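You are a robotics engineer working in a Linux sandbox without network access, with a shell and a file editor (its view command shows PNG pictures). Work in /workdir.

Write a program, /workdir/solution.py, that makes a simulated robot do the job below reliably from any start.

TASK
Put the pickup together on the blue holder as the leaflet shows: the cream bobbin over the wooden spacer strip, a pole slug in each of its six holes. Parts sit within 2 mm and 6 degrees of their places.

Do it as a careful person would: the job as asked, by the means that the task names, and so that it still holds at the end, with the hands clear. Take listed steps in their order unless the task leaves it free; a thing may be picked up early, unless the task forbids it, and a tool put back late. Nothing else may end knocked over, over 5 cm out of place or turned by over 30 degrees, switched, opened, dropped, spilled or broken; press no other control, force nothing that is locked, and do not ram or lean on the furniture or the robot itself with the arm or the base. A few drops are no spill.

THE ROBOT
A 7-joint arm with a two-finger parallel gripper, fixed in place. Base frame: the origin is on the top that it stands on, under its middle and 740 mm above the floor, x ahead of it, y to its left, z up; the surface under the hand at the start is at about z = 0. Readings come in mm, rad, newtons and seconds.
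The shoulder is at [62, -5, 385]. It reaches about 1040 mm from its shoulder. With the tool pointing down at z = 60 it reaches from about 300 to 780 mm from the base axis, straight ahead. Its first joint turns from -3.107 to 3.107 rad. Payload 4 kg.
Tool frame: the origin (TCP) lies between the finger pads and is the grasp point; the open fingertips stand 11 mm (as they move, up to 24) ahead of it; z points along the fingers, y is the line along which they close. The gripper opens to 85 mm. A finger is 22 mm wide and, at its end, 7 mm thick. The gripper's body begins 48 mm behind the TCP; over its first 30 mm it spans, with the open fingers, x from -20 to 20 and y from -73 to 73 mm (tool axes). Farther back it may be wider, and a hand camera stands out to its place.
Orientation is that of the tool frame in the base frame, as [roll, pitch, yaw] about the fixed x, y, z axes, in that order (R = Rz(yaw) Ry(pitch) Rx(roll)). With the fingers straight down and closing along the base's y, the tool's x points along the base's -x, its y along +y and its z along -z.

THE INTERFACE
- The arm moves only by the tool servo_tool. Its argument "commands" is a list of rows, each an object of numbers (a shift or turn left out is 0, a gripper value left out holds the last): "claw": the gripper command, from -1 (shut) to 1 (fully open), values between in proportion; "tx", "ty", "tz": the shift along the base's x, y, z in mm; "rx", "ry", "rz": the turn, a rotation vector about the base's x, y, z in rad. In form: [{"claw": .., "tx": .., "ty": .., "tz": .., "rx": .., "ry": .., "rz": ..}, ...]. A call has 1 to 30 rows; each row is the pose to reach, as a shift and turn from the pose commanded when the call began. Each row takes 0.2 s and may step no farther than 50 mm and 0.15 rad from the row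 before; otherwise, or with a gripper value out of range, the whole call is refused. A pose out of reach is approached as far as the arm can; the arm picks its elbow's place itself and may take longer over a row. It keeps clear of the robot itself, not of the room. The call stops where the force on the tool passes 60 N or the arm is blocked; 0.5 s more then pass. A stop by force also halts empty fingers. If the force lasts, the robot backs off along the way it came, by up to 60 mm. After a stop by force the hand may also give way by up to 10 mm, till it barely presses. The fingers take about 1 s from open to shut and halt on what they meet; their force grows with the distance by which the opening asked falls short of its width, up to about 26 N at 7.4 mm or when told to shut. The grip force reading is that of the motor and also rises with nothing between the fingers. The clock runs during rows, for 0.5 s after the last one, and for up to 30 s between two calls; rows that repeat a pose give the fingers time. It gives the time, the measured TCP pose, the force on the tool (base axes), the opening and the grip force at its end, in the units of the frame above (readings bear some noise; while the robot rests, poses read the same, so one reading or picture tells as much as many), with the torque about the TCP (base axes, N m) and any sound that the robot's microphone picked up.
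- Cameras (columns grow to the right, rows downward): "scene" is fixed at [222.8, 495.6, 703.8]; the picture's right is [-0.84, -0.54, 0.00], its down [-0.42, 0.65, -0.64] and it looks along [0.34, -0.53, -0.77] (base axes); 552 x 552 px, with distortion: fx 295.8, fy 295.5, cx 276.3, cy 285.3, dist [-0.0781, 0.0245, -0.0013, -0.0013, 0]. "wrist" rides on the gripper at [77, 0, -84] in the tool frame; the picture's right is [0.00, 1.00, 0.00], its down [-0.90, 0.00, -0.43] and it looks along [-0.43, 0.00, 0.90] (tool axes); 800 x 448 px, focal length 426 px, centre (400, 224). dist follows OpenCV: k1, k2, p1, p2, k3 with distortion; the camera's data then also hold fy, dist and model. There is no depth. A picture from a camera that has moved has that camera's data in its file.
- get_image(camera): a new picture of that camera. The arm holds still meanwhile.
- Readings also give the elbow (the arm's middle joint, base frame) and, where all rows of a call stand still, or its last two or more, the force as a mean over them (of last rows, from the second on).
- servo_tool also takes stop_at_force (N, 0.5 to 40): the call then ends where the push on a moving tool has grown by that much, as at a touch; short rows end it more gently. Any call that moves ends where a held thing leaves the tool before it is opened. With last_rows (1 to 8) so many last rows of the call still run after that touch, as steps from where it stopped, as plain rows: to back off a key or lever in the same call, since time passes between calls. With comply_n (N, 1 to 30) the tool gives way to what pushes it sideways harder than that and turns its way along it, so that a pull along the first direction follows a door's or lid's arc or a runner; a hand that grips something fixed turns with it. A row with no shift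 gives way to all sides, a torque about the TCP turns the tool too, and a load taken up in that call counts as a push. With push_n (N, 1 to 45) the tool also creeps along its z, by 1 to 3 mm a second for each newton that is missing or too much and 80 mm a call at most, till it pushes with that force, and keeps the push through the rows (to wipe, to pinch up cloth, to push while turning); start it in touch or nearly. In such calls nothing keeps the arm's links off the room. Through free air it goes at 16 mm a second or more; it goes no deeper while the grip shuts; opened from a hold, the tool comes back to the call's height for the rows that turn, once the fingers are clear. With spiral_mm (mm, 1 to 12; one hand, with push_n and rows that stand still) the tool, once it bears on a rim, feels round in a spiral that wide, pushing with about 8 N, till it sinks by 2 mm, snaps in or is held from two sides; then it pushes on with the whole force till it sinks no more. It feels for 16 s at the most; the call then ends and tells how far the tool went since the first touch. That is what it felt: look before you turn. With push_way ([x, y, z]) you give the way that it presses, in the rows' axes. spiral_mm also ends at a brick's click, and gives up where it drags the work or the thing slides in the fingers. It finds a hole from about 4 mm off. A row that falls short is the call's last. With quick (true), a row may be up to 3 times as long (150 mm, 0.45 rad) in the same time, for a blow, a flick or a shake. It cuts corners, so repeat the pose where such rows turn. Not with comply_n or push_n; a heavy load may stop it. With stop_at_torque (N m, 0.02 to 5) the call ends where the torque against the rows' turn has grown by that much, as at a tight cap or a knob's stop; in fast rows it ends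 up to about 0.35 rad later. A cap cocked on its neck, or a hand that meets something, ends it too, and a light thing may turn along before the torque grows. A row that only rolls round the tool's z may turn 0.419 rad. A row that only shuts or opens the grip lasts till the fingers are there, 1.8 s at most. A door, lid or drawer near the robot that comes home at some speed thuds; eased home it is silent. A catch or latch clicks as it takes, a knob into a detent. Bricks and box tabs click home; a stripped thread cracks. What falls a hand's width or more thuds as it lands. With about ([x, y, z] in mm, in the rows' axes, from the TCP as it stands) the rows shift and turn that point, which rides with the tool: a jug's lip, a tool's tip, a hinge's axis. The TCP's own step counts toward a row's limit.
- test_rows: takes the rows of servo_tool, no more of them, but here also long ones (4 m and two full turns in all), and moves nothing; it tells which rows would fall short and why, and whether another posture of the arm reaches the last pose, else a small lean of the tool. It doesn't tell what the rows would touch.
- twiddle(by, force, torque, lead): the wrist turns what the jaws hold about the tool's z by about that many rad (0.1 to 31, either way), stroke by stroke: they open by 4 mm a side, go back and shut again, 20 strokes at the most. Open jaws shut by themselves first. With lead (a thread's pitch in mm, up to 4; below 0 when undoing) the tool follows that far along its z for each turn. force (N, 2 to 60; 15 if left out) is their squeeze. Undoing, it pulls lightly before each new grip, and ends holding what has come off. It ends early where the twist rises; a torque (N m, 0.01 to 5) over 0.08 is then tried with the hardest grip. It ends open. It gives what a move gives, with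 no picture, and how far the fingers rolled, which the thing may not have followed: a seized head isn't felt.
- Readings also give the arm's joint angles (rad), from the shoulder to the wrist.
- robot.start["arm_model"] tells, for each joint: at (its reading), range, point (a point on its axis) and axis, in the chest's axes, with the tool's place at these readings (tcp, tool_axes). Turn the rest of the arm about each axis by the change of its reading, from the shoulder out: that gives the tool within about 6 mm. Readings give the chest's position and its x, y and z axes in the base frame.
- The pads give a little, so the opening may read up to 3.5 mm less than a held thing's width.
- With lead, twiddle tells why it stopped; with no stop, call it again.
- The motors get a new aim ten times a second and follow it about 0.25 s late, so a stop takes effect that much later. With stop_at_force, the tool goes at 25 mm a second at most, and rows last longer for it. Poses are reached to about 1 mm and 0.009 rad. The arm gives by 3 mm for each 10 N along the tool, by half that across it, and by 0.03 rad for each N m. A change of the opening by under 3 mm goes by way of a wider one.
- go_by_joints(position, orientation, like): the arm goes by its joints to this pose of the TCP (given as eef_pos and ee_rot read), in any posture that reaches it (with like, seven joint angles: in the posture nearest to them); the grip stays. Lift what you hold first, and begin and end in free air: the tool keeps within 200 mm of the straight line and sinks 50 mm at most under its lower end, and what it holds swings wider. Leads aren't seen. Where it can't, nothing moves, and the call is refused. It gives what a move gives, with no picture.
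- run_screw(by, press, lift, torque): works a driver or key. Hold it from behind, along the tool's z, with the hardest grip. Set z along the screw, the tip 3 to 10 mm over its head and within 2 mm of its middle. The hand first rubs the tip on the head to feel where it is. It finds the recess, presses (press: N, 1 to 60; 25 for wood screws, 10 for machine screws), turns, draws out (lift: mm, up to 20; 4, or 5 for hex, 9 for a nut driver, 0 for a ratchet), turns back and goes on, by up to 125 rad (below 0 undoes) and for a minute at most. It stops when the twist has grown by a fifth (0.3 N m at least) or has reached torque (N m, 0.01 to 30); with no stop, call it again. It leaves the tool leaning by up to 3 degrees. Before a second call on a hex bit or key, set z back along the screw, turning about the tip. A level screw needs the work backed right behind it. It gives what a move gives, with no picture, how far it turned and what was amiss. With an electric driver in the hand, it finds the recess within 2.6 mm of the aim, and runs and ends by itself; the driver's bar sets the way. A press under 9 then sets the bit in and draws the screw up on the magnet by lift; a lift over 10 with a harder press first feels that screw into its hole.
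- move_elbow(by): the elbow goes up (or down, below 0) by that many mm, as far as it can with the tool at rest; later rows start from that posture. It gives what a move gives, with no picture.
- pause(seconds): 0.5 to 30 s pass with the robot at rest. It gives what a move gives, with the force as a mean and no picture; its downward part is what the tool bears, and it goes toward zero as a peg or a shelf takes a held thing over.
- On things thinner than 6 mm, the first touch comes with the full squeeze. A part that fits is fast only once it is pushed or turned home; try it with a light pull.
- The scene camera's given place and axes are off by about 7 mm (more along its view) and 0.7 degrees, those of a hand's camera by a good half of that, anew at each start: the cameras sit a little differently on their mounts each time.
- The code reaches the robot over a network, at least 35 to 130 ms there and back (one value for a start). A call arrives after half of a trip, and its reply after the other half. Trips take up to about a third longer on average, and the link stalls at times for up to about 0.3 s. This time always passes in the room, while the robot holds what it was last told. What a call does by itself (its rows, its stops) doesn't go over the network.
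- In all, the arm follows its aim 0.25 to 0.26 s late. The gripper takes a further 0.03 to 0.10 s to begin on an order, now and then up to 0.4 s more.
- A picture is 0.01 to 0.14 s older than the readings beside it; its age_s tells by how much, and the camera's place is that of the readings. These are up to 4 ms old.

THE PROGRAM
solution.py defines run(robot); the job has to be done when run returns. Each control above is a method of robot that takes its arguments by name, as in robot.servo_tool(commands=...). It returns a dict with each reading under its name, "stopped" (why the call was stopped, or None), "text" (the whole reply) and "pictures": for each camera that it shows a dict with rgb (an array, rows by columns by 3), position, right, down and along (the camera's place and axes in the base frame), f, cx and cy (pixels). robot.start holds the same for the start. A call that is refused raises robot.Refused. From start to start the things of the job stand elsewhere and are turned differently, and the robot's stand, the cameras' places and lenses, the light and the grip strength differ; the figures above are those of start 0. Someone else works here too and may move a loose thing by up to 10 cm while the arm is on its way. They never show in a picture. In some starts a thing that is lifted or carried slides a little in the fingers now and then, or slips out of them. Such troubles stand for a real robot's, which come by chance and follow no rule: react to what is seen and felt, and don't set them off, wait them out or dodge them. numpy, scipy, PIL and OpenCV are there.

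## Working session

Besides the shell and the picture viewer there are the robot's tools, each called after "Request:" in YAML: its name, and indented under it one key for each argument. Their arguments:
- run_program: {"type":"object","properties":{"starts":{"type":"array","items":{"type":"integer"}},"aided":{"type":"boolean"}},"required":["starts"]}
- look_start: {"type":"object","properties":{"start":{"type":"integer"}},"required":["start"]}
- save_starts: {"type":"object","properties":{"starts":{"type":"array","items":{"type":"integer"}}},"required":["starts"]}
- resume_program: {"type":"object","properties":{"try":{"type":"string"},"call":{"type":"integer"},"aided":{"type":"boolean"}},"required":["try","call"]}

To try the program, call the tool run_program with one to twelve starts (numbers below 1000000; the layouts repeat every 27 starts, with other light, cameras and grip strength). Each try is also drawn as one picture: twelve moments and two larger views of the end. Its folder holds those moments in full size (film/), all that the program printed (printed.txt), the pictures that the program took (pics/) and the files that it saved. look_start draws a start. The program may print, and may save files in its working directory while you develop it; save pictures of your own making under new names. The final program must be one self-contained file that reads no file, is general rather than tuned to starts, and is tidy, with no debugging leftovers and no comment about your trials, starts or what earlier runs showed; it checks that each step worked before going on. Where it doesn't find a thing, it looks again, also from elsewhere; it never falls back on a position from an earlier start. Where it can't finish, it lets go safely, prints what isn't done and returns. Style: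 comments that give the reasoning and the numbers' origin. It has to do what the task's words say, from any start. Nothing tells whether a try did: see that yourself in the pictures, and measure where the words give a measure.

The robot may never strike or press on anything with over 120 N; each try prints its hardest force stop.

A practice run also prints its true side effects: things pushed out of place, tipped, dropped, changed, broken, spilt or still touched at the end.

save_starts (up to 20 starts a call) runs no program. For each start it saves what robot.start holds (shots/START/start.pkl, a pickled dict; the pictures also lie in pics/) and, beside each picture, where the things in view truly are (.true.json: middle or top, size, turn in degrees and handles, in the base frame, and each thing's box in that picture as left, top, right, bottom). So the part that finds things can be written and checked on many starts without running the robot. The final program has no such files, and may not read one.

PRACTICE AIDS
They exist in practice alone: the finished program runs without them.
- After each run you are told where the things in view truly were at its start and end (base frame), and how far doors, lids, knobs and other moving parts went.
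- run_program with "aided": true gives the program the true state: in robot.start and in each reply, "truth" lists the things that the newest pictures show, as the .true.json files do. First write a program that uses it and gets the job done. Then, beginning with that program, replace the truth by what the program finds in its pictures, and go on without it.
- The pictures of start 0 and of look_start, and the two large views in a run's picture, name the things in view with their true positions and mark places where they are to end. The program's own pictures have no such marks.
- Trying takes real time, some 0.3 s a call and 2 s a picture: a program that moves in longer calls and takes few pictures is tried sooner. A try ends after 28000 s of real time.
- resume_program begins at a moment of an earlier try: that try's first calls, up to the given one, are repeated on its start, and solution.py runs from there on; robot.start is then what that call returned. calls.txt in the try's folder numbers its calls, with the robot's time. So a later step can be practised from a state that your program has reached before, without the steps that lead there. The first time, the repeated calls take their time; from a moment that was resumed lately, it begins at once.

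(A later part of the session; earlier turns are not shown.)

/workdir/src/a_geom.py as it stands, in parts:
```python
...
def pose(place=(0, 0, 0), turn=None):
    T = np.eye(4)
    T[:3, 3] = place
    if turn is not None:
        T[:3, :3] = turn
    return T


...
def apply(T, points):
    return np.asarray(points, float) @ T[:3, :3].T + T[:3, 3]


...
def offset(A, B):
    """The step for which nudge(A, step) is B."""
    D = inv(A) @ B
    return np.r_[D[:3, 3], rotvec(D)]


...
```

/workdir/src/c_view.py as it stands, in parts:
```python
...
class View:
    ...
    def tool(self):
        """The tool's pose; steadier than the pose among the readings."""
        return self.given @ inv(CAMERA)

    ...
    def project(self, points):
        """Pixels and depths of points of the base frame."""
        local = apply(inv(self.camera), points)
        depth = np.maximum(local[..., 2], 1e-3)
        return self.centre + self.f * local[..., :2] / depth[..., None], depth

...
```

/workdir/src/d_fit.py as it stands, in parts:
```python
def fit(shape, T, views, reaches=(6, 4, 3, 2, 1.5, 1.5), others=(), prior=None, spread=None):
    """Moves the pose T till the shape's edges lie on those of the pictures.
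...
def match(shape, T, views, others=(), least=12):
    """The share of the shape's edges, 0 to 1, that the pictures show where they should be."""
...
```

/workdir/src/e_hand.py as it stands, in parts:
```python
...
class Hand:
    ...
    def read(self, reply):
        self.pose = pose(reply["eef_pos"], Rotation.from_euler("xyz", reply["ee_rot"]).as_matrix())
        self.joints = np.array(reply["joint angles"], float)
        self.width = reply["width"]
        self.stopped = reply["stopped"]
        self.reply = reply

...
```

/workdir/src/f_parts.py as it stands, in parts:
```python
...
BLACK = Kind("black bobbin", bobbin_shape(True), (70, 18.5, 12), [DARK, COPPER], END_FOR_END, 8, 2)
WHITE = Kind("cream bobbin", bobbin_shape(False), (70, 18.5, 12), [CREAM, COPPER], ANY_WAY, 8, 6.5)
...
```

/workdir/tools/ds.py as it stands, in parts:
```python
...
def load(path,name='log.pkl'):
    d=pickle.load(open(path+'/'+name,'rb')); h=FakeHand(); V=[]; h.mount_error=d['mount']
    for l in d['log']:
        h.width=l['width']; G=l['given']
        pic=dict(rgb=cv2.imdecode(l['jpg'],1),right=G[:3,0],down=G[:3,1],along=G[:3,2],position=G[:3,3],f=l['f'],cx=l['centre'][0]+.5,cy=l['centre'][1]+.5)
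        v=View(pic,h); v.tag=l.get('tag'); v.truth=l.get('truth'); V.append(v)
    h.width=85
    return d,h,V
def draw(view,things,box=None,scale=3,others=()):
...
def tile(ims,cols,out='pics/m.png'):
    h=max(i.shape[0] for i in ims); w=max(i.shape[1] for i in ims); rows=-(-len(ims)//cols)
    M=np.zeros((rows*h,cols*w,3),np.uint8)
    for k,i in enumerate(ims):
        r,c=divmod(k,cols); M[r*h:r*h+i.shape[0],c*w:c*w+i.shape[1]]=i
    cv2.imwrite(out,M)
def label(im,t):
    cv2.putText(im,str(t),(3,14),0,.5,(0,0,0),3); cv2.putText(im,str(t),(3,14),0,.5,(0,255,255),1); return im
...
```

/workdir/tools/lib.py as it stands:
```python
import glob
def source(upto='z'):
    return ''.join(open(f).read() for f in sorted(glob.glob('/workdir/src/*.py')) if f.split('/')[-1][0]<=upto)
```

Request:
run_program:
  starts: [30,0]
  aided: true

```text
start 30: the program ran to its end; ended at 561 s after 578 calls; force stops 0; side effects: none; picture: runs/022_start30/film.png
truly, at the start (base frame, mm): pickup baseplate middle [636.0, 444.0, 20.0], turned -76.0 degrees; bar magnet middle [618.0, 240.0, 2.0], turned 9.0 degrees; spacer strip middle [660.0, 331.0, 19.0], turned -180.0 degrees; black bobbin middle [342.0, 318.0, 15.0], turned 35.0 degrees; cream bobbin middle [601.0, 283.0, 6.0], turned -175.0 degrees; pole slug middle [523.0, 521.0, 7.0], turned 180.0 degrees; pole slug middle [455.0, 508.0, 7.0], turned 6.0 degrees; pole slug middle [500.0, 300.0, 7.0], turned 141.0 degrees; pole slug middle [378.0, 387.0, 16.0], turned 140.0 degrees; pole slug middle [281.0, 434.0, 7.0], turned -78.0 degrees; green mailer front wall middle [150.0, 257.0, 2.0], turned to 0.0 degrees (shut 90.0, open 0.0); green mailer right front ear middle [33.0, 256.0, 2.0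], turned to -0.0 degrees (shut 90.0, open 0.0); green mailer left front ear middle [267.0, 256.0, 2.0], turned to -0.0 degrees (shut 90.0, open 0.0); green mailer middle [150.0, 175.0, 2.0], turned 180.0 degrees; green mailer right outer wall middle [21.0, 175.0, 2.0], turned to -0.0 degrees (shut 90.0, open 0.0); green mailer right wall top middle [-13.0, 175.0, 2.0], turned to -0.0 degrees (shut 90.0, open 0.0)
truly, at the end (base frame, mm): pickup baseplate middle [520.0, 395.0, 36.0], turned -180.0 degrees; spacer strip middle [521.0, 385.0, 37.0], turned -180.0 degrees; black bobbin middle [521.0, 405.0, 45.0], turned 0.0 degrees; cream bobbin middle [521.0, 385.0, 45.0], turned -180.0 degrees; pole slug middle [505.0, 296.0, 2.0], turned -133.0 degrees; pole slug middle [516.0, 385.0, 45.0], turned 3.0 degrees; pickup holder middle [520.0, 395.0, 20.0], turned -180.0 degrees; pickup parts board middle [520.0, 395.0, 9.0], turned 180.0 degrees; knob box middle [455.0, 250.0, 11.0], turned 176.0 degrees; green mailer left front ear middle [267.0, 256.0, 2.0], turned to -0.0 degrees (shut 90.0, open 0.0); string box middle [455.0, 172.0, 9.0], turned -177.0 degrees; green mailer left inner wall middle [346.0, 175.0, 2.0], turned to -0.0 degrees (shut 90.0, open 0.0); tailpiece middle [570.0, 190.0, 7.0], turned 177.0 degrees; green mailer left wall top middle [313.0, 175.0, 2.0], turned to -0.0 degrees (shut 90.0, open 0.0); green mailer left outer wall middle [279.0, 175.0, 2.0], turned to -0.0 degrees (shut 90.0, open 0.0); saddle bridge middle [633.0, 190.0, 7.0], turned -177.0 degrees
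truly, parts that move: green mailer front wall turns from 90 (shut) to 0 (open) degrees: 0 at the start, 0 to 0 on the way, 0 at the end; green mailer right front ear turns from 90 (shut) to 0 (open) degrees: -0 at the start, -0 to -0 on the way, -0 at the end; green mailer left front ear turns from 90 (shut) to 0 (open) degrees: -0 at the start, -0 to -0 on the way, -0 at the end; green mailer right outer wall turns from 90 (shut) to 0 (open) degrees: -0 at the start, -0 to -0 on the way, -0 at the end; green mailer right wall top turns from 90 (shut) to 0 (open) degrees: -0 at the start, -0 to -0 on the way, -0 at the end; green mailer left inner wall turns from 90 (shut) to 0 (open) degrees: -0 at the start, -0 to -0 on the way, -0 at the end; green mailer left wall top turns from 90 (shut) to 0 (open) degrees: -0 at the start, -0 to -0 on the way, -0 at the end; green mailer left outer wall turns from 90 (shut) to 0 (open) degrees: -0 at the start, -0 to -0 on the way, -0 at the end
magnet: no way was found to take the magnet
magnet: no way was found to take the magnet
magnet: no way was found to take the magnet
magnet: no way was found to take the magnet
magnet: no way was found to take the magnet
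magnet: no way was found to take the magnet
pole slug: the fingers didn't get the pole slug
pole slug: no way was found to take the pole slug
pole slug: no way was found to take the pole slug
pole slug: no way was found to take the pole slug
pole slug: no way was found to take the pole slug
pole slug: no way was found to take the pole slug
pole slug: no way was found to take the pole slug
pole slug: no way was found to take the pole slug
pole slug: no way was found to take the pole slug
pole slug: no way was found to take the pole slug
pole slug: no way was found to take the pole slug
pole slug: no way was found to take the pole slug
Traceback (most recent call last):
  File "solution.py", line 1928, in run
    job.build(); print('DONE')
    ~~~~~~~~~^^
  File "solution.py", line 1893, in build
    self.fit_in(SLUG, cream, pose([x, 0, 0]))
    ~~~~~~~~~~~^^^^^^^^^^^^^^^^^^^^^^^^^^^^^^
  File "solution.py", line 1855, in fit_in
    raise Setback(f"the {kind.name} couldn't be put in")
<run_path>.Setback: the pole slug couldn't be put in

start 0: the program ran to its end; ended at 684 s after 666 calls; force stops 0; side effects: none; picture: runs/022_start0/film.png
truly, at the start (base frame, mm): pickup baseplate middle [710.0, -7.0, 16.0], turned 159.0 degrees; bar magnet middle [580.0, 135.0, 2.0], turned 120.0 degrees; spacer strip middle [665.0, -197.0, 19.0], turned 135.0 degrees; black bobbin middle [480.0, -43.0, 15.0], turned -39.0 degrees; cream bobbin middle [449.0, 193.0, 6.0], turned -160.0 degrees; pole slug middle [513.0, -144.0, 7.0], turned 8.0 degrees; pole slug middle [557.0, -227.0, 7.0], turned -1.0 degrees; pole slug middle [483.0, 106.0, 16.0], turned 43.0 degrees; pole slug middle [560.0, 106.0, 16.0], turned 96.0 degrees; pole slug middle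 [626.0, 25.0, 16.0], turned 41.0 degrees; pole slug middle [710.0, -85.0, 16.0], turned -55.0 degrees; pickup holder middle [612.0, -53.0, 20.0], turned 135.0 degrees; knob box middle [463.0, -109.0, 11.0], turned 131.0 degrees; pickup parts board middle [612.0, -53.0, 9.0], turned 135.0 degrees; tailpiece middle [502.0, -233.0, 7.0], turned 132.0 degrees; string box middle [408.0, -165.0, 9.0], turned 138.0 degrees
truly, at the end (base frame, mm): pickup baseplate middle [612.0, -51.0, 36.0], turned 135.0 degrees; bar magnet middle [613.0, -51.0, 37.0], turned 135.0 degrees; spacer strip middle [605.0, -58.0, 36.0], turned -45.0 degrees; black bobbin middle [620.0, -45.0, 45.0], turned -45.0 degrees; cream bobbin middle [605.0, -58.0, 44.0], turned 135.0 degrees; pole slug middle [609.0, -61.0, 45.0], turned 18.0 degrees; pole slug middle [557.0, -49.0, 11.0], turned -103.0 degrees; pole slug middle [623.0, -75.0, 45.0], turned -90.0 degrees; pole slug middle [616.0, -68.0, 45.0], turned 30.0 degrees; pole slug middle [626.0, 25.0, 16.0], turned 41.0 degrees; pole slug middle [621.0, -60.0, 53.0], turned 45.0 degrees; pickup holder middle [612.0, -52.0, 20.0], turned 135.0 degrees; pickup parts board middle [612.0, -52.0, 9.0], turned 135.0 degrees; knob box middle [463.0, -109.0, 11.0], turned 131.0 degrees; tailpiece middle [502.0, -233.0, 7.0], turned 132.0 degrees; string box middle [408.0, -165.0, 9.0], turned 138.0 degrees
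truly, parts that move: green mailer left front ear turns from 90 (shut) to 0 (open) degrees: -0 at the start, -0 to -0 on the way, -0 at the end; green mailer left inner wall turns from 90 (shut) to 0 (open) degrees: -0 at the start, -0 to -0 on the way, -0 at the end; green mailer left wall top turns from 90 (shut) to 0 (open) degrees: -0 at the start, -0 to -0 on the way, -0 at the end; green mailer left outer wall turns from 90 (shut) to 0 (open) degrees: -0 at the start, -0 to -0 on the way, -0 at the end; green mailer left back ear turns from 90 (shut) to 0 (open) degrees: 0 at the start, 0 to 0 on the way, 0 at the end; green mailer front wall turns from 90 (shut) to 0 (open) degrees: 0 at the start, 0 to 0 on the way, 0 at the end; green mailer back wall turns from 90 (shut) to 0 (open) degrees: -0 at the start, -0 to -0 on the way, -0 at the end; green mailer right front ear turns from 90 (shut) to 0 (open) degrees: -0 at the start, -0 to -0 on the way, -0 at the end
pole slug: no way was found to take the pole slug
pole slug: the fingers didn't get the pole slug
pole slug: the fingers didn't get the pole slug
pole slug: no way was found to take the pole slug
pole slug: no way was found to take the pole slug
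pole slug: the fingers met something beside the pole slug
pole slug: no way was found to take the pole slug
pole slug: the fingers met something beside the pole slug
Traceback (most recent call last):
  File "solution.py", line 1928, in run
    job.build(); print('DONE')
    ~~~~~~~~~^^
  File "solution.py", line 1893, in build
    self.fit_in(SLUG, cream, pose([x, 0, 0]))
    ~~~~~~~~~~~^^^^^^^^^^^^^^^^^^^^^^^^^^^^^^
  File "solution.py", line 1855, in fit_in
    raise Setback(f"the {kind.name} couldn't be put in")
<run_path>.Setback: the pole slug couldn't be put in
```

```bash
cd /workdir; wc -l src/*.py | tail -14; ls runs/022_start0; cut -c1-170 runs/022_start0/out.txt | head -150
```

```text
   83 src/a_geom.py
  143 src/b_shape.py
  132 src/c_view.py
   53 src/d_fit.py
  173 src/e_hand.py
  113 src/f_parts.py
  145 src/g_bench.py
  137 src/h_holder.py
  141 src/i_terrain.py
  231 src/j_search.py
  243 src/k_plan.py
  299 src/l_job.py
 1893 total
calls.txt
film
film.png
log.pkl
out.txt
pics
printed.txt
solution.py
[('baseplate', np.float64(0.55)), ('black bobbin', np.float64(0.62)), ('cream bobbin', np.float64(0.61)), ('spacer strip', np.float64(0.6)), ('magnet', np.float64(0.82)),
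== baseplate call 58 t 66
  refit baseplate 0.55>0.67 moved [ 0.4 -0.3  0.4] lean 6.2
  plan cost 1.26 goal 0.0 w 37.8 open 46.8 tip [12.   0.   4.2] lift 0.0 lean 0
  hover 0.53
  down False [0.22 0.14 0.4 ]
  grip 38.2 for 37.8
  in hand 0.51 [ 0.11  0.07 -0.15] [ 0.1 -0.1 -0. ] | 0.55 [ 0.46  0.08 -1.17] [ 0.4 -1.1  0. ]
  base 0.85 [0.13 0.29 0.  ] [-0.   0.   0.1]
  in hand 0.50 [ 0.05  0.02 -0.11] [ 0.1 -0.2  0. ] | 0.53 [ 0.29  0.03 -0.7 ] [ 0.3 -0.8  0.1]
  base 0.74 [ 0.22 -0.2   0.  ] [-0.   0.   0.1]
  put [ 0.06 -0.03  8.  ] > [-0.02  0.02  0.46] True lift 0.0
== baseplate call 93 t 126
  refit baseplate 0.67>0.60 moved [-0.2 -0.1  0.6] lean 0.0
  sits? [ 0.12 -0.33  0.54] [-0.   0.   0.6]
== spacer strip call 101 t 132
  refit spacer strip 0.60>0.69 moved [0.3 0.4 0.7] lean 0.0
  sits? [-139.29   56.04  -17.09] [-0.   0.  -0.5]
  plan cost 1.12 goal 0.0 w 6.2 open 15.2 tip [ 0.  0. -1.] lift 1.6 lean 0
  hover 0.53
  down False [ 0.43 -0.21  0.76]
  grip 6.1 for 6.2
  in hand 0.57 [-0.57 -0.04 -0.02] [ 0.  -0.1 -0.2] | 0.58 [-0.44 -0.03  0.21] [ 0.1 -0.5 -0.2]
  base 0.59 [ 0.21 -0.15  0.  ] [-0.   0.  -0.1]
  in hand 0.61 [-0.12  0.02 -0.04] [-0.  -0.1  0. ] | 0.62 [-0.06  0.02  0.04] [-0.1 -0.3  0. ]
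  base 0.57 [ 0.12 -0.12  0.  ] [ 0.  -0.  -0.1]
  put [ 0.01 -0.14 13.92] > [-0.41 -0.24  1.33] True lift 1.6
== spacer strip call 133 t 169
  refit spacer strip 0.69>0.78 moved [0.2 0.2 0.7] lean 0.0
  sits? [0.02 0.15 0.67] [-0.   0.  -0.5]
== magnet call 140 t 175
  refit magnet 0.82>0.63 moved [ 0.  -0.3  1.1] lean 0.0
  sits? [ 153.91 -112.13  -33.69] [ -0.    0.  -15.9]
  plan cost 1.62 goal 0.0 w 12.0 open 18.0 tip [-8.  -0.   0.9] lift 3.7 lean 0
  hover 0.60
  down False [-0.21 -0.05  0.9 ]
  grip 12.2 for 12.0
  in hand 0.58 [ 0.28  0.33 -0.06] [ 0.  -0.1  0.3] | 0.65 [-0.1   0.3  -0.07] [-0.  -1.3  0.3]
  base 0.63 [ 0.11 -0.45  0.  ] [ 0.  -0.  -0.4]
  in hand 0.50 [-0.07 -0.11 -0.06] [ 0.  -0.1 -0.5] | 0.54 [-0.27 -0.12 -0.02] [ 0.1 -1.1 -0.6]
  base 0.56 [ 0.15 -0.06  0.  ] [-0.  -0.  -0.3]
  put [-0.14  0.75  5.55] > [0.43 0.45 3.57] True lift 3.7
== magnet call 177 t 203
  refit magnet 0.63>0.80 moved [-0.2  0.3 -0. ] lean 2.5
  sits? [ 0.26 -0.79 -0.02] [-2.5  0.2 -0.5]
== black bobbin call 184 t 209
  refit black bobbin 0.62>0.66 moved [ 0.3 -0.2  1. ] lean 0.0
  sits? [100.61  94.8  -28.95] [-0.   0.   5.1]
  plan cost 0.56 goal 0.0 w 18.5 open 27.5 tip [ 0. -0.  1.] lift 0.0 lean 0
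  hover 0.60
  down False [0.38 0.75 0.73]
  grip 18.3 for 18.5
  in hand 0.63 [-0.07  0.04 -0.25] [0.  0.3 0.1] | 0.70 [ 0.88 -0.   -1.37] [-0.  -0.2  0.2]
  base 0.62 [ 0.16 -0.14 -0.  ] [ 0.  -0.  -0.2]
  in hand 0.63 [ 0.12 -0.01 -0.16] [0.  0.1 0. ] | 0.68 [ 0.99 -0.06 -1.17] [-0.  -0.6  0.1]
  base 0.59 [ 0.06 -0.07 -0.  ] [-0.  -0.  -0.2]
  put [-0.74  0.11  7.49] > [-0.26  0.53  0.15] True lift 0.0
== black bobbin call 222 t 238
  refit black bobbin 0.66>0.65 moved [-0.3  0.2 -0.4] lean 0.0
  sits? [ 0.22 -0.05 -0.37] [-0.   0.   0.1]
== cream bobbin call 229 t 243
  refit cream bobbin 0.61>0.63 moved [0.4 0.1 0.5] lean 180.0
  plan cost 1.04 goal 0.0 w 70.9 open 79.9 tip [ 0. -0.  8.] lift 0.0 lean 0
  hover 0.23
  down False [ 0.04  0.45 -0.  ]
  grip 71.9 for 70.9
  in hand 0.75 [-0.05 -1.06 -0.12] [ 0.   0.1 -0. ] | 0.75 [-0.07 -0.96 -0.24] [-0.1  0.2  0. ]
  base 0.59 [-0.16  0.49  0.  ] [-0.  -0.   0.1]
  in hand 0.75 [-0.02 -0.   -0.05] [ 0.1 -0.  -0. ] | 0.75 [-0.01  0.06 -0.13] [ 0.3 -0.2 -0.1]
  base 0.61 [-0.18  0.4   0.  ] [-0. -0.  0.]
  put [ 0.3 -0.5  9. ] > [ 0.7  -0.37  0.09] True lift 0.0
== cream bobbin call 261 t 272
  refit cream bobbin 0.63>0.51 moved [ 0.1  0.8 -0.3] lean 180.0
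  sits? [-0.82 -0.59  0.31] [-0.   0.  -0.1]
== pole slug call 268 t 278
  refit pole slug 0.66>0.52 moved [ 0.1 -0.4  0.9] lean 0.0
  sits? [228.21 -31.53 -29.31] [   0.     0.  -135.5]
  plan cost 1.76 goal 0.0 w 4.8 open 13.8 tip [-6.  -0.   6.6] lift 6.1 lean 0
  hover 0.43
  down False [ 0.22  0.23 -0.06]
  grip 4.8 for 4.8
  in hand 0.51 [-0.43  0.02  0.02] [-0.   0.1  0. ] | 0.52 [-0.37  0.01  0.16] [-0.3  0.3  0. ]
  base 0.74 [0.56 0.1  0.  ] [-0.  0.  0.]
  in hand 0.51 [-0.07  0.01 -0.  ] [-0.   0.2  0. ] | 0.52 [-0.09 -0.   -0.01] [-0.2  0.3  0. ]
  base 0.76 [0.8  0.17 0.  ] [-0.  0. -0.]
  put [-0.02 -0.05 14.71] > [ 0.11 -0.56  5.09] False lift 6.1
== pole slug call 296 t 305
  refit pole slug 0.52>0.72 moved [-0.1  0.2  0.1] lean 0.0
  sits? [0.47 0.24 0.12] [  -0.    -0.  -135.5]
== pole slug call 303 t 311
  refit pole slug 0.66>0.59 moved [-0.4  0.  -0. ] lean 0.0
  sits? [164.32 -85.45 -29.45] [  -0.     0.  -135.5]
  plan cost 1.30 goal 0.0 w 4.8 open 13.8 tip [-6.   0.   6.6] lift 6.1 lean 0
  hover 0.72
  down False [ 0.31 -0.14 -0.45]
  grip 5.0 for 4.8
  in hand 0.49 [-0.03 -0.02 -0.01] [0.  0.2 0. ] | 0.46 [-0.07 -0.02 -0.04] [0.3 0.3 0. ]
  base 0.62 [1.02 0.28 0.  ] [-0.   0.  -0.1]
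  in hand 0.50 [ 0.02 -0.01 -0.01] [-0.   0.2  0. ] | 0.49 [-0.58  0.04 -1.21] [-0.9 -0.   0. ]
  base 0.71 [0.85 0.38 0.  ] [-0.   0.   0.3]
  put [ 0.04 -0.39 12.61] > [-0.18 -0.69  4.62] False lift 6.1
== pole slug call 335 t 341
  refit pole slug 0.59>0.66 moved [ 0.1  0.  -0.5] lean 0.0
  sits? [ 0.42  0.97 -0.47] [  -0.     0.  -135.5]
== pole slug call 342 t 348
  refit pole slug 0.60>0.54 moved [-0.1 -0.1  0.1] lean 0.0
  sits? [ 12.06 125.44 -38.27] [   0.     0.  -135.5]
  plan cost 1.30 goal 0.0 w 4.8 open 13.8 tip [ 6.  -0.   6.6] lift 6.1 lean 0
  hover 0.50
  down False [-0.38 -0.76  0.88]
  grip 4.9 for 4.8
  in hand 0.52 [0.35 0.   0.01] [ 0.  -0.1 -0. ] | 0.52 [0.31 0.   0.12] [ 0.1 -0.2 -0. ]
  base 0.26 [0.29 0.34 0.  ] [-0.  -0.  -0.1]
  in hand 0.48 [ 0.04  0.03 -0.  ] [-0.  -0.2 -0. ] | 0.49 [ 0.53 -0.05 -1.24] [ 0.7 -0.   0. ]
  base 0.29 [0.32 0.35 0.  ] [-0.  0.  0.]
  put [-0.51 -0.11 13.67] > [-0.34 -0.23  4.58] False lift 6.1
== pole slug call 375 t 374
  refit pole slug 0.54>0.64 moved [-0.4  0.7  0.3] lean 0.0
  sits? [0.19 1.5  0.23] [  -0.     0.  -135.5]
pole slug: no way was found to take the pole slug
== pole slug call 382 t 380
  refit pole slug 0.64>0.63 moved [-0.1 -0.1  0.2] lean 0.0
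  sits? [0.15 1.64 0.42] [   0.     0.  -135.5]
  plan cost 3.20 goal 0.0 w 4.8 open 13.8 tip [ 6.   0.  12.1] lift 0.6 lean 0
  hover 0.56
  down False [ 0.42 -0.27  0.1 ]
  grip 0.0 for 4.8
pole slug: the fingers didn't get the pole slug
== pole slug call 398 t 397
  refit pole slug 0.59>0.62 moved [-0.2  0.5 -0.6] lean 0.0
  sits? [-86.34 -55.4  -29.58] [   0.    -0.  -135.5]
  plan cost 1.30 goal 0.0 w 4.8 open 13.8 tip [6.  0.  6.6] lift 6.1 lean 0
  hover 0.47
  down False [0.1  0.35 0.02]
  grip 4.9 for 4.8
  in hand 0.36 [0.14 0.01 0.01] [0.  0.2 0. ] | 0.37 [0.09 0.01 0.05] [ 0.2  0.6 -0. ]
  base 0.45 [0.43 0.62 0.  ] [-0.   0.  -0.2]
  in hand 0.47 [ 0.13 -0.05  0.  ] [ 0.  -0.1 -0. ] | 0.51 [ 0.09 -0.09 -5.92] [-0.1 -0.3  0. ]
  base 0.40 [0.58 0.37 0.  ] [-0.  -0.  -0.2]
  put [-0.18 -0.59 13.05] > [ 0.39 -0.7  12.96] True lift 6.1
  in hand 0.49 [-0.17 -0.02 -0.01] [0.  0.2 0. ] | 0.57 [-0.24  0.02 -0.12] [0.1 0.8 0. ]
  base 0.43 [0.63 0.37 0.  ] [-0.  -0.  -0.3]
  put [-0.22  0.31 12.96] > [ 0.19 -0.01 12.64] True lift 6.1
  spiral [-1.73 -4.41  7.84] clock: 452.0
eef_pos: [603.1, -63.3, 77.4]
ee_rot: [3.141, -0.008, -0.785]
wrist_force: [0.8, -4.0, 6.2]
mean force: [-0.65, -0.35, 5.78]
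ft_torque: [-0.12, -0.05, -0.03]
width: 4.9
```

```bash
cd /workdir; cat > /tmp/t.py <<'EOF'
exec(open('/workdir/tools/ds.py').read())
d,h,V=load('runs/022_start0'); H=d['holder']; print(H[:3,3])
ims=[]; C=H@pose([0,9.6,30])
sel=[v for v in V if 262<=v.tag<=268][:3]
Q=fit(WHITE.shape,C,sel,(6,4,3,2,1.5,1.5),[(BLACK.shape,H@pose([0,-9.6,30]))]); print(offset(C,Q),match(WHITE.shape,Q,sel))
for v in sel: ims.append(label(draw(v,[(WHITE.shape,Q)],(v.project(apply(C,[0,0,12]))[0],(250,170)),2),v.tag))
for v in [v for v in V if v.width<6 and v.width>3 and v.tool[2,3]<100 and np.linalg.norm(v.tool[:2,3]-C[:2,3])<40 and v.tag>268][1:30:3][:6]:
    ims.append(label(draw(v,[(WHITE.shape,Q)],(v.project(apply(C,[0,0,12]))[0],(250,170)),2),v.tag))
tile(ims,3)
EOF
python3 /tmp/t.py; python3 - <<'EOF'
import json,glob
for f in sorted(glob.glob('/workdir/shots/*/pics/*.true.json')):
    for t in json.load(open(f))['things']:
        if 'slug' in t['name'] and t['foot_top_z'][0] not in (0,9) or t['name']=='green mailer' and '/3/' in f: print(f.split('/')[3],t['name'],t['centre'],t['foot_top_z'],t['size'],t['tilt'])
EOF
```

```text
[611.39 -52.9    8.45]
[-0.74 -0.71  0.23  0.02 -0.01  0.01] 0.6787201172082218
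12 pole slug [452.0, 500.0, 2.0] [-1.0, 6.0] [5.0, 5.0, 14.0] 90
12 pole slug [452.0, 500.0, 2.0] [-1.0, 6.0] [5.0, 5.0, 14.0] 90
21 pole slug [483.0, 125.0, 2.0] [-1.0, 6.0] [5.0, 5.0, 14.0] 90
21 pole slug [483.0, 125.0, 2.0] [-1.0, 6.0] [5.0, 5.0, 14.0] 90
23 pole slug [632.0, 74.0, 2.0] [-1.0, 6.0] [5.0, 5.0, 14.0] 90
23 pole slug [632.0, 74.0, 2.0] [-1.0, 6.0] [5.0, 5.0, 14.0] 90
26 pole slug [770.0, -73.0, 2.0] [-1.0, 5.0] [5.0, 5.0, 14.0] 90
26 pole slug [770.0, -73.0, 2.0] [-1.0, 5.0] [5.0, 5.0, 14.0] 90
4 pole slug [332.0, 90.0, 2.0] [-1.0, 5.0] [5.0, 5.0, 14.0] 90
4 pole slug [332.0, 90.0, 2.0] [-1.0, 5.0] [5.0, 5.0, 14.0] 90
```

View /workdir/pics/m.png

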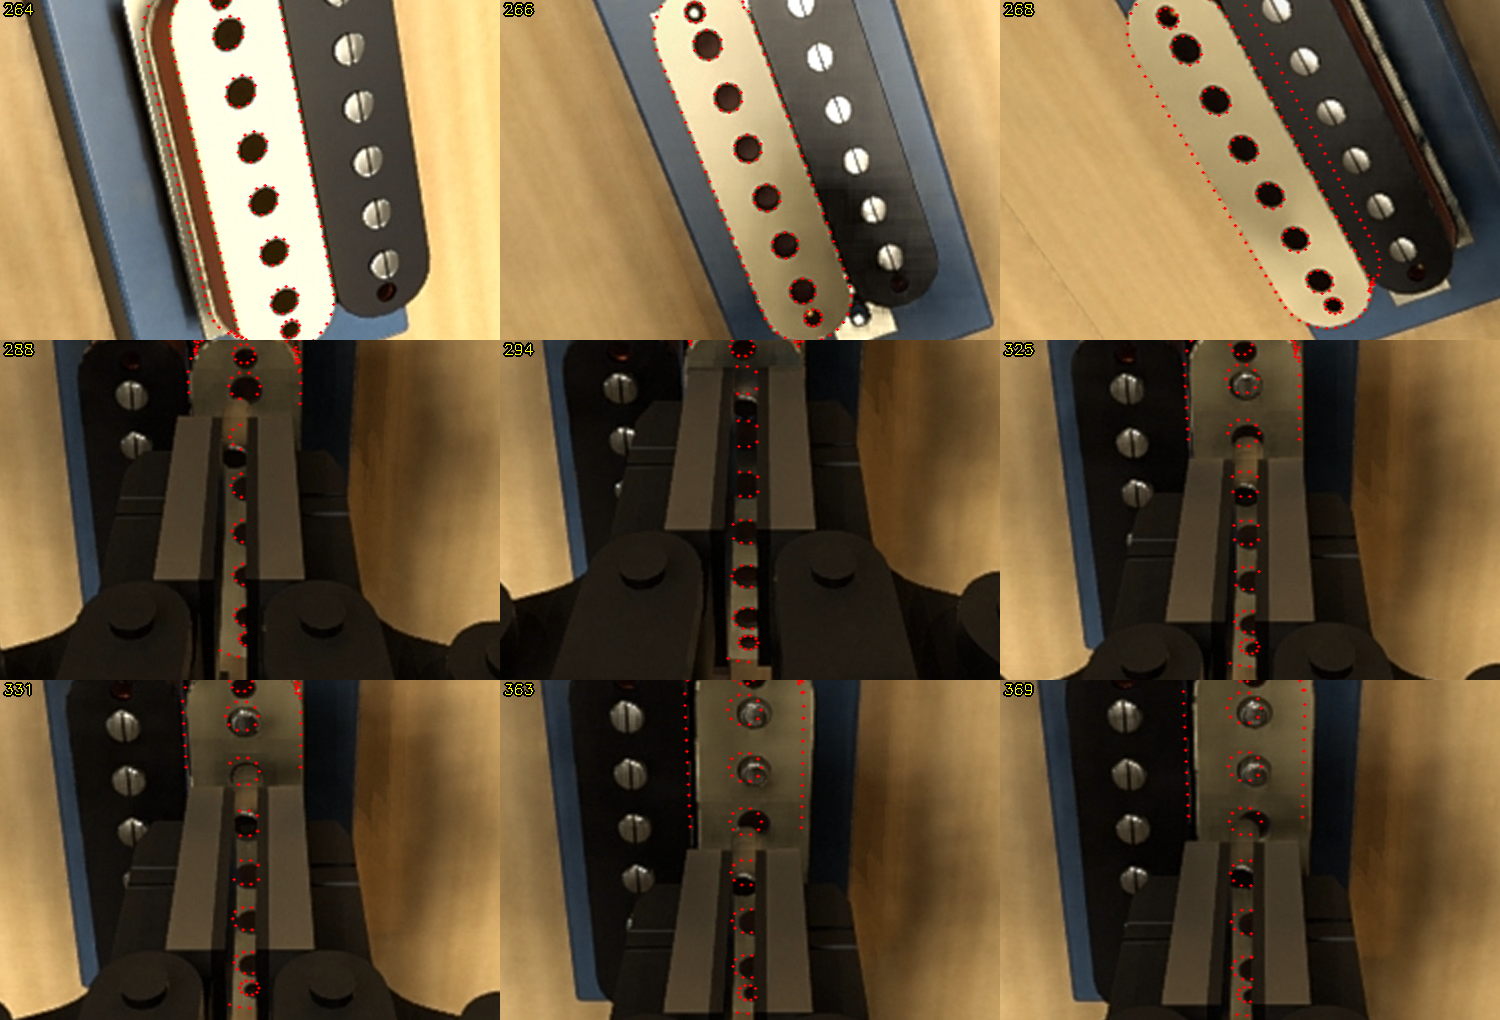

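```bash
cd /workdir; cut -c1-130 runs/022_start0/out.txt | tail -n +156 | grep -v -e 'in hand' -e ' base ' | head -50; echo ......; grep -v -e 'in hand' -e ' base ' runs/022_start30/out.txt | cut -c1-130 | sed -n '20,62p;75,125p'
```

```text
  put [ 0.19 -0.02 12.24] > [ 0.91 -0.61  9.84] True lift 6.1
  spiral [2.4  1.61 7.44] clock: 473.5
eef_pos: [608.7, -58.9, 76.9]
ee_rot: [-3.138, -0.004, -0.778]
wrist_force: [-2.5, -0.9, 6.7]
mean force: [-0.3, -0.61, 5.93]
ft_torque: [-0.06, 0.02, -0.02]
width: 4.9
gripper_force: 22.9
joint angles: [0.182, 1.014, 0.522, 1.482, -0.623, 0.81, -0.206]
elbow: [414.3, 55.2, 604.7]
joint
  put [ 0.02 -0.05 10.04] > [ 1.46 -0.49  8.19] True lift 6.1
  spiral [4.23 1.83 7.35] clock: 497.0
eef_pos: [610.9, -58.1, 76.9]
ee_rot: [-3.141, -0.002, -0.801]
wrist_force: [-3.6, 0.7, 6.4]
mean force: [-0.29, -0.35, 6.04]
ft_torque: [0.03, 0.07, 0.0]
width: 4.9
gripper_force: 23.3
joint angles: [0.173, 1.014, 0.504, 1.47, -0.6, 0.813, -0.251]
elbow: [415.1, 56.6, 603.1]
joints all
== pole slug call 476 t 500
  refit pole slug 0.62>0.43 moved [ 0.4 -0.5  3.8] lean 0.0
  sits? [-1.82 -4.92  3.88] [   0.     0.  -135.5]
  plan cost 1.92 goal 0.0 w 4.8 open 13.8 tip [ 6.   0.  10.6] lift 2.1 lean 0
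  hover 0.45
  down False [0.04 0.29 0.35]
  grip 0.0 for 4.8
pole slug: the fingers didn't get the pole slug
== pole slug call 499 t 517
  refit pole slug 0.56>0.64 moved [-0.3 -0.4  0.9] lean 0.0
  sits? [-77.82 153.73 -37.48] [   0.    -0.  -135.5]
  plan cost 1.30 goal 0.0 w 4.8 open 13.8 tip [ 6.  -0.   6.6] lift 6.1 lean 0
  hover 0.44
  down False [0.05 0.59 0.35]
  grip 4.5 for 4.8
  put [ 0.25 -1.01 14.22] > [ 1.52 -0.96 13.86] True lift 6.1
  put [ 0.87 -0.24 13.98] > [ 1.18 -0.38 13.77] True lift 6.1
  spiral [ 4.76  0.92 11.11] clock: 565.0
eef_pos: [611.1, -58.8, 80.7]
ee_rot: [3.14, 0.005, -0.787]
wrist_force: [-1.4, 2.6, 8.4]
mean force: [-0.19, -0.5, 5.87]
ft_torque: [0.02, 0.01, 0.01]
width: 4.2
gripper_force: 22.5
joint angles: [0.148, 1.002, 0.464, 1.459, -0.546, 0.817, -0.274]
......
== spacer strip call 131 t 156
  refit spacer strip 0.68>0.74 moved [-0.5 -0.1  0.7] lean 0.0
  sits? [-0.32  0.09  0.71] [-0.  0.  0.]
== magnet call 138 t 162
  refit magnet 0.85>0.68 moved [0.1 0.1 0.9] lean 0.0
  sits? [-97.5  155.27 -33.9 ] [-0.  0.  9.]
  plan cost 1.71 goal 0.0 w 12.0 open 21.0 tip [16.   0.   0.9] lift 3.7 lean 0
  hover 0.59
  down False [-0.08 -0.22  0.9 ]
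  grip 11.9 for 12.0
  put [0.09 0.12 9.31] > [0.2  0.4  3.31] True lift 3.7
== magnet call 169 t 186
  refit magnet 0.68>0.66 moved [ 0.1 -0.2  0.4] lean 4.7
  sits? [-0.03 -0.35  0.46] [-4.6 -0.8  0. ]
magnet: no way was found to take the magnet
== magnet call 176 t 192
  refit magnet 0.66>0.81 moved [ 0.3 -0.2 -0.1] lean 4.8
  sits? [ 0.25 -0.59  0.38] [-4.8 -0.4  0.1]
magnet: no way was found to take the magnet
== magnet call 184 t 202
  refit magnet 0.81>0.81 moved [-0.1  0.1  0.2] lean 4.9
  sits? [ 0.16 -0.45  0.55] [-4.9 -0.4  0.1]
magnet: no way was found to take the magnet
== magnet call 190 t 209
  refit magnet 0.81>0.82 moved [ 0.1 -0.1 -0.1] lean 5.0
  sits? [ 0.24 -0.53  0.45] [-5.  -0.4  0.1]
magnet: no way was found to take the magnet
== magnet call 196 t 216
  refit magnet 0.82>0.70 moved [-0.1  0.1 -0. ] lean 4.6
  sits? [ 0.18 -0.47  0.4 ] [-4.6 -0.6  0.1]
magnet: no way was found to take the magnet
== magnet call 202 t 222
  refit magnet 0.70>0.80 moved [ 0.3 -0.2  0.3] lean 4.8
  sits? [ 0.44 -0.6   0.67] [-4.8 -0.4  0.1]
magnet: no way was found to take the magnet
== magnet call 211 t 233
  refit magnet 0.80>0.79 moved [-0.5  0.2 -0.4] lean 0.0
  sits? [-0.07 -0.4   0.22] [-0.   0.   0.2]
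== black bobbin call 217 t 239
  refit black bobbin 0.72>0.70 moved [ 0.4  0.1 -0.3] lean 0.0
  plan cost 0.57 goal 0.0 w 18.5 open 27.5 tip [-0. -0.  2.] lift 0.0 lean 0
  hover 0.76
  down False [ 0.23 -0.84  0.2 ]
  put [0.21 0.16 8.67] > [ 0.44  0.68 -0.04] True lift 0.0
== cream bobbin call 290 t 301
  refit cream bobbin 0.62>0.72 moved [-0.3 -0.1  0.8] lean 0.0
  sits? [-0.45 -0.1   0.79] [-0.   0.  -0.2]
== pole slug call 297 t 308
  refit pole slug 0.69>0.61 moved [ 0.  -0.1  0.7] lean 0.0
  sits? [265.59 -47.24 -38.  ] [   0.     0.  -179.8]
  plan cost 1.30 goal 0.0 w 4.8 open 13.8 tip [-6.  -0.   6.6] lift 6.1 lean 0
  hover 0.58
  down False [ 0.14 -0.11  0.67]
  grip 4.5 for 4.8
  put [-0.34 -0.33 11.92] > [-0.13 -0.02  3.71] False lift 6.1
== pole slug call 330 t 339
  refit pole slug 0.61>0.71 moved [-0.2 -0.1 -1. ] lean 0.0
  sits? [ 0.56  0.04 -1.05] [  -0.    -0.  -179.8]
== pole slug call 337 t 345
  refit pole slug 0.69>0.63 moved [ 0.5 -0.4  0.7] lean 0.0
  sits? [  82.19 -121.65  -38.48] [   0.     0.  -179.8]
  plan cost 1.31 goal 0.0 w 4.8 open 13.8 tip [-6.   0.   6.6] lift 6.1 lean 0
  hover 0.52
  down False [-0.56  0.39  0.05]
  grip 4.7 for 4.8
  put [ 0.54  0.3  12.86] > [0.45 0.16 4.85] False lift 6.1
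== pole slug call 379 t 381
  refit pole slug 0.63>0.55 moved [-0.3 -0.4 -0.7] lean 0.0
  sits? [-0.22  0.18 -0.72] [  -0.     0.  -179.8]
== pole slug call 386 t 387
  refit pole slug 0.69>0.56 moved [ 0.  -0.1  0.3] lean 0.0
  sits? [148.26  -0.49 -29.24] [   0.     0.  -179.8]
  plan cost 1.30 goal 0.0 w 4.8 open 13.8 tip [-6.   0.   6.6] lift 6.1 lean 0
  hover 0.45
  down False [ 0.05 -0.15  0.18]
  grip 4.4 for 4.8
  put [-0.08  0.37 13.16] > [0.15 0.58 5.32] False lift 6.1
== pole slug call 420 t 417
  refit pole slug 0.56>0.64 moved [-0.  -0.8  0.1] lean 0.0
  sits? [0.62 1.06 0.1 ] [  -0.    -0.  -179.8]
== pole slug call 427 t 422
  refit pole slug 0.64>0.64 moved [ 0.1 -0.1 -0. ] lean 0.0
  sits? [-64.87  46.87 -29.82] [   0.    -0.  -179.8]
  plan cost 1.30 goal 0.0 w 4.8 open 13.8 tip [-6.  -0.   6.6] lift 6.1 lean 0
  hover 0.39
  down False [0.39 0.26 0.25]
  grip 4.7 for 4.8
  put [ 0.18 -0.06 13.04] > [ 0.51  0.04 11.51] True lift 6.1
  put [ 0.1  -0.75 13.24] > [ 0.31 -0.02  5.32] True lift 6.1
== pole slug call 472 t 454
  refit pole slug 0.64>0.63 moved [-0.1  0.1 -0.5] lean 0.0
  sits? [ 0.45  0.43 -0.52] [  -0.     0.  -179.8]
== pole slug call 479 t 459
  refit pole slug 0.61>0.49 moved [0.1 0.1 0.8] lean 0.0
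```

```bash
cd /workdir; ls; wc -l src/*.py; cat tools/mk.sh; ls runs
```

```text
__pycache__
pics
runs
shots
solution.py
src
start0
tools
   83 src/a_geom.py
  143 src/b_shape.py
  132 src/c_view.py
   53 src/d_fit.py
  173 src/e_hand.py
  113 src/f_parts.py
  145 src/g_bench.py
  137 src/h_holder.py
  141 src/i_terrain.py
  231 src/j_search.py
  243 src/k_plan.py
  299 src/l_job.py
 1893 total
#!/bin/bash
# mk.sh [extra file] -> solution.py
cd /workdir; cat src/*.py $@ > solution.py; python3 -m py_compile solution.py
002_start1
004_start4
005_start4
006_start4
007_start5
008_start5
009_start5
010_start5
011_start5
012_start0
012_start3
012_start4
013_start1
013_start12
013_start4
014_start3
015_start3
016_start30
016_start57
017_start30
018_start30
019_start30
020_start30
021_start0
021_start22
021_start23
021_start5
022_start0
022_start30
```

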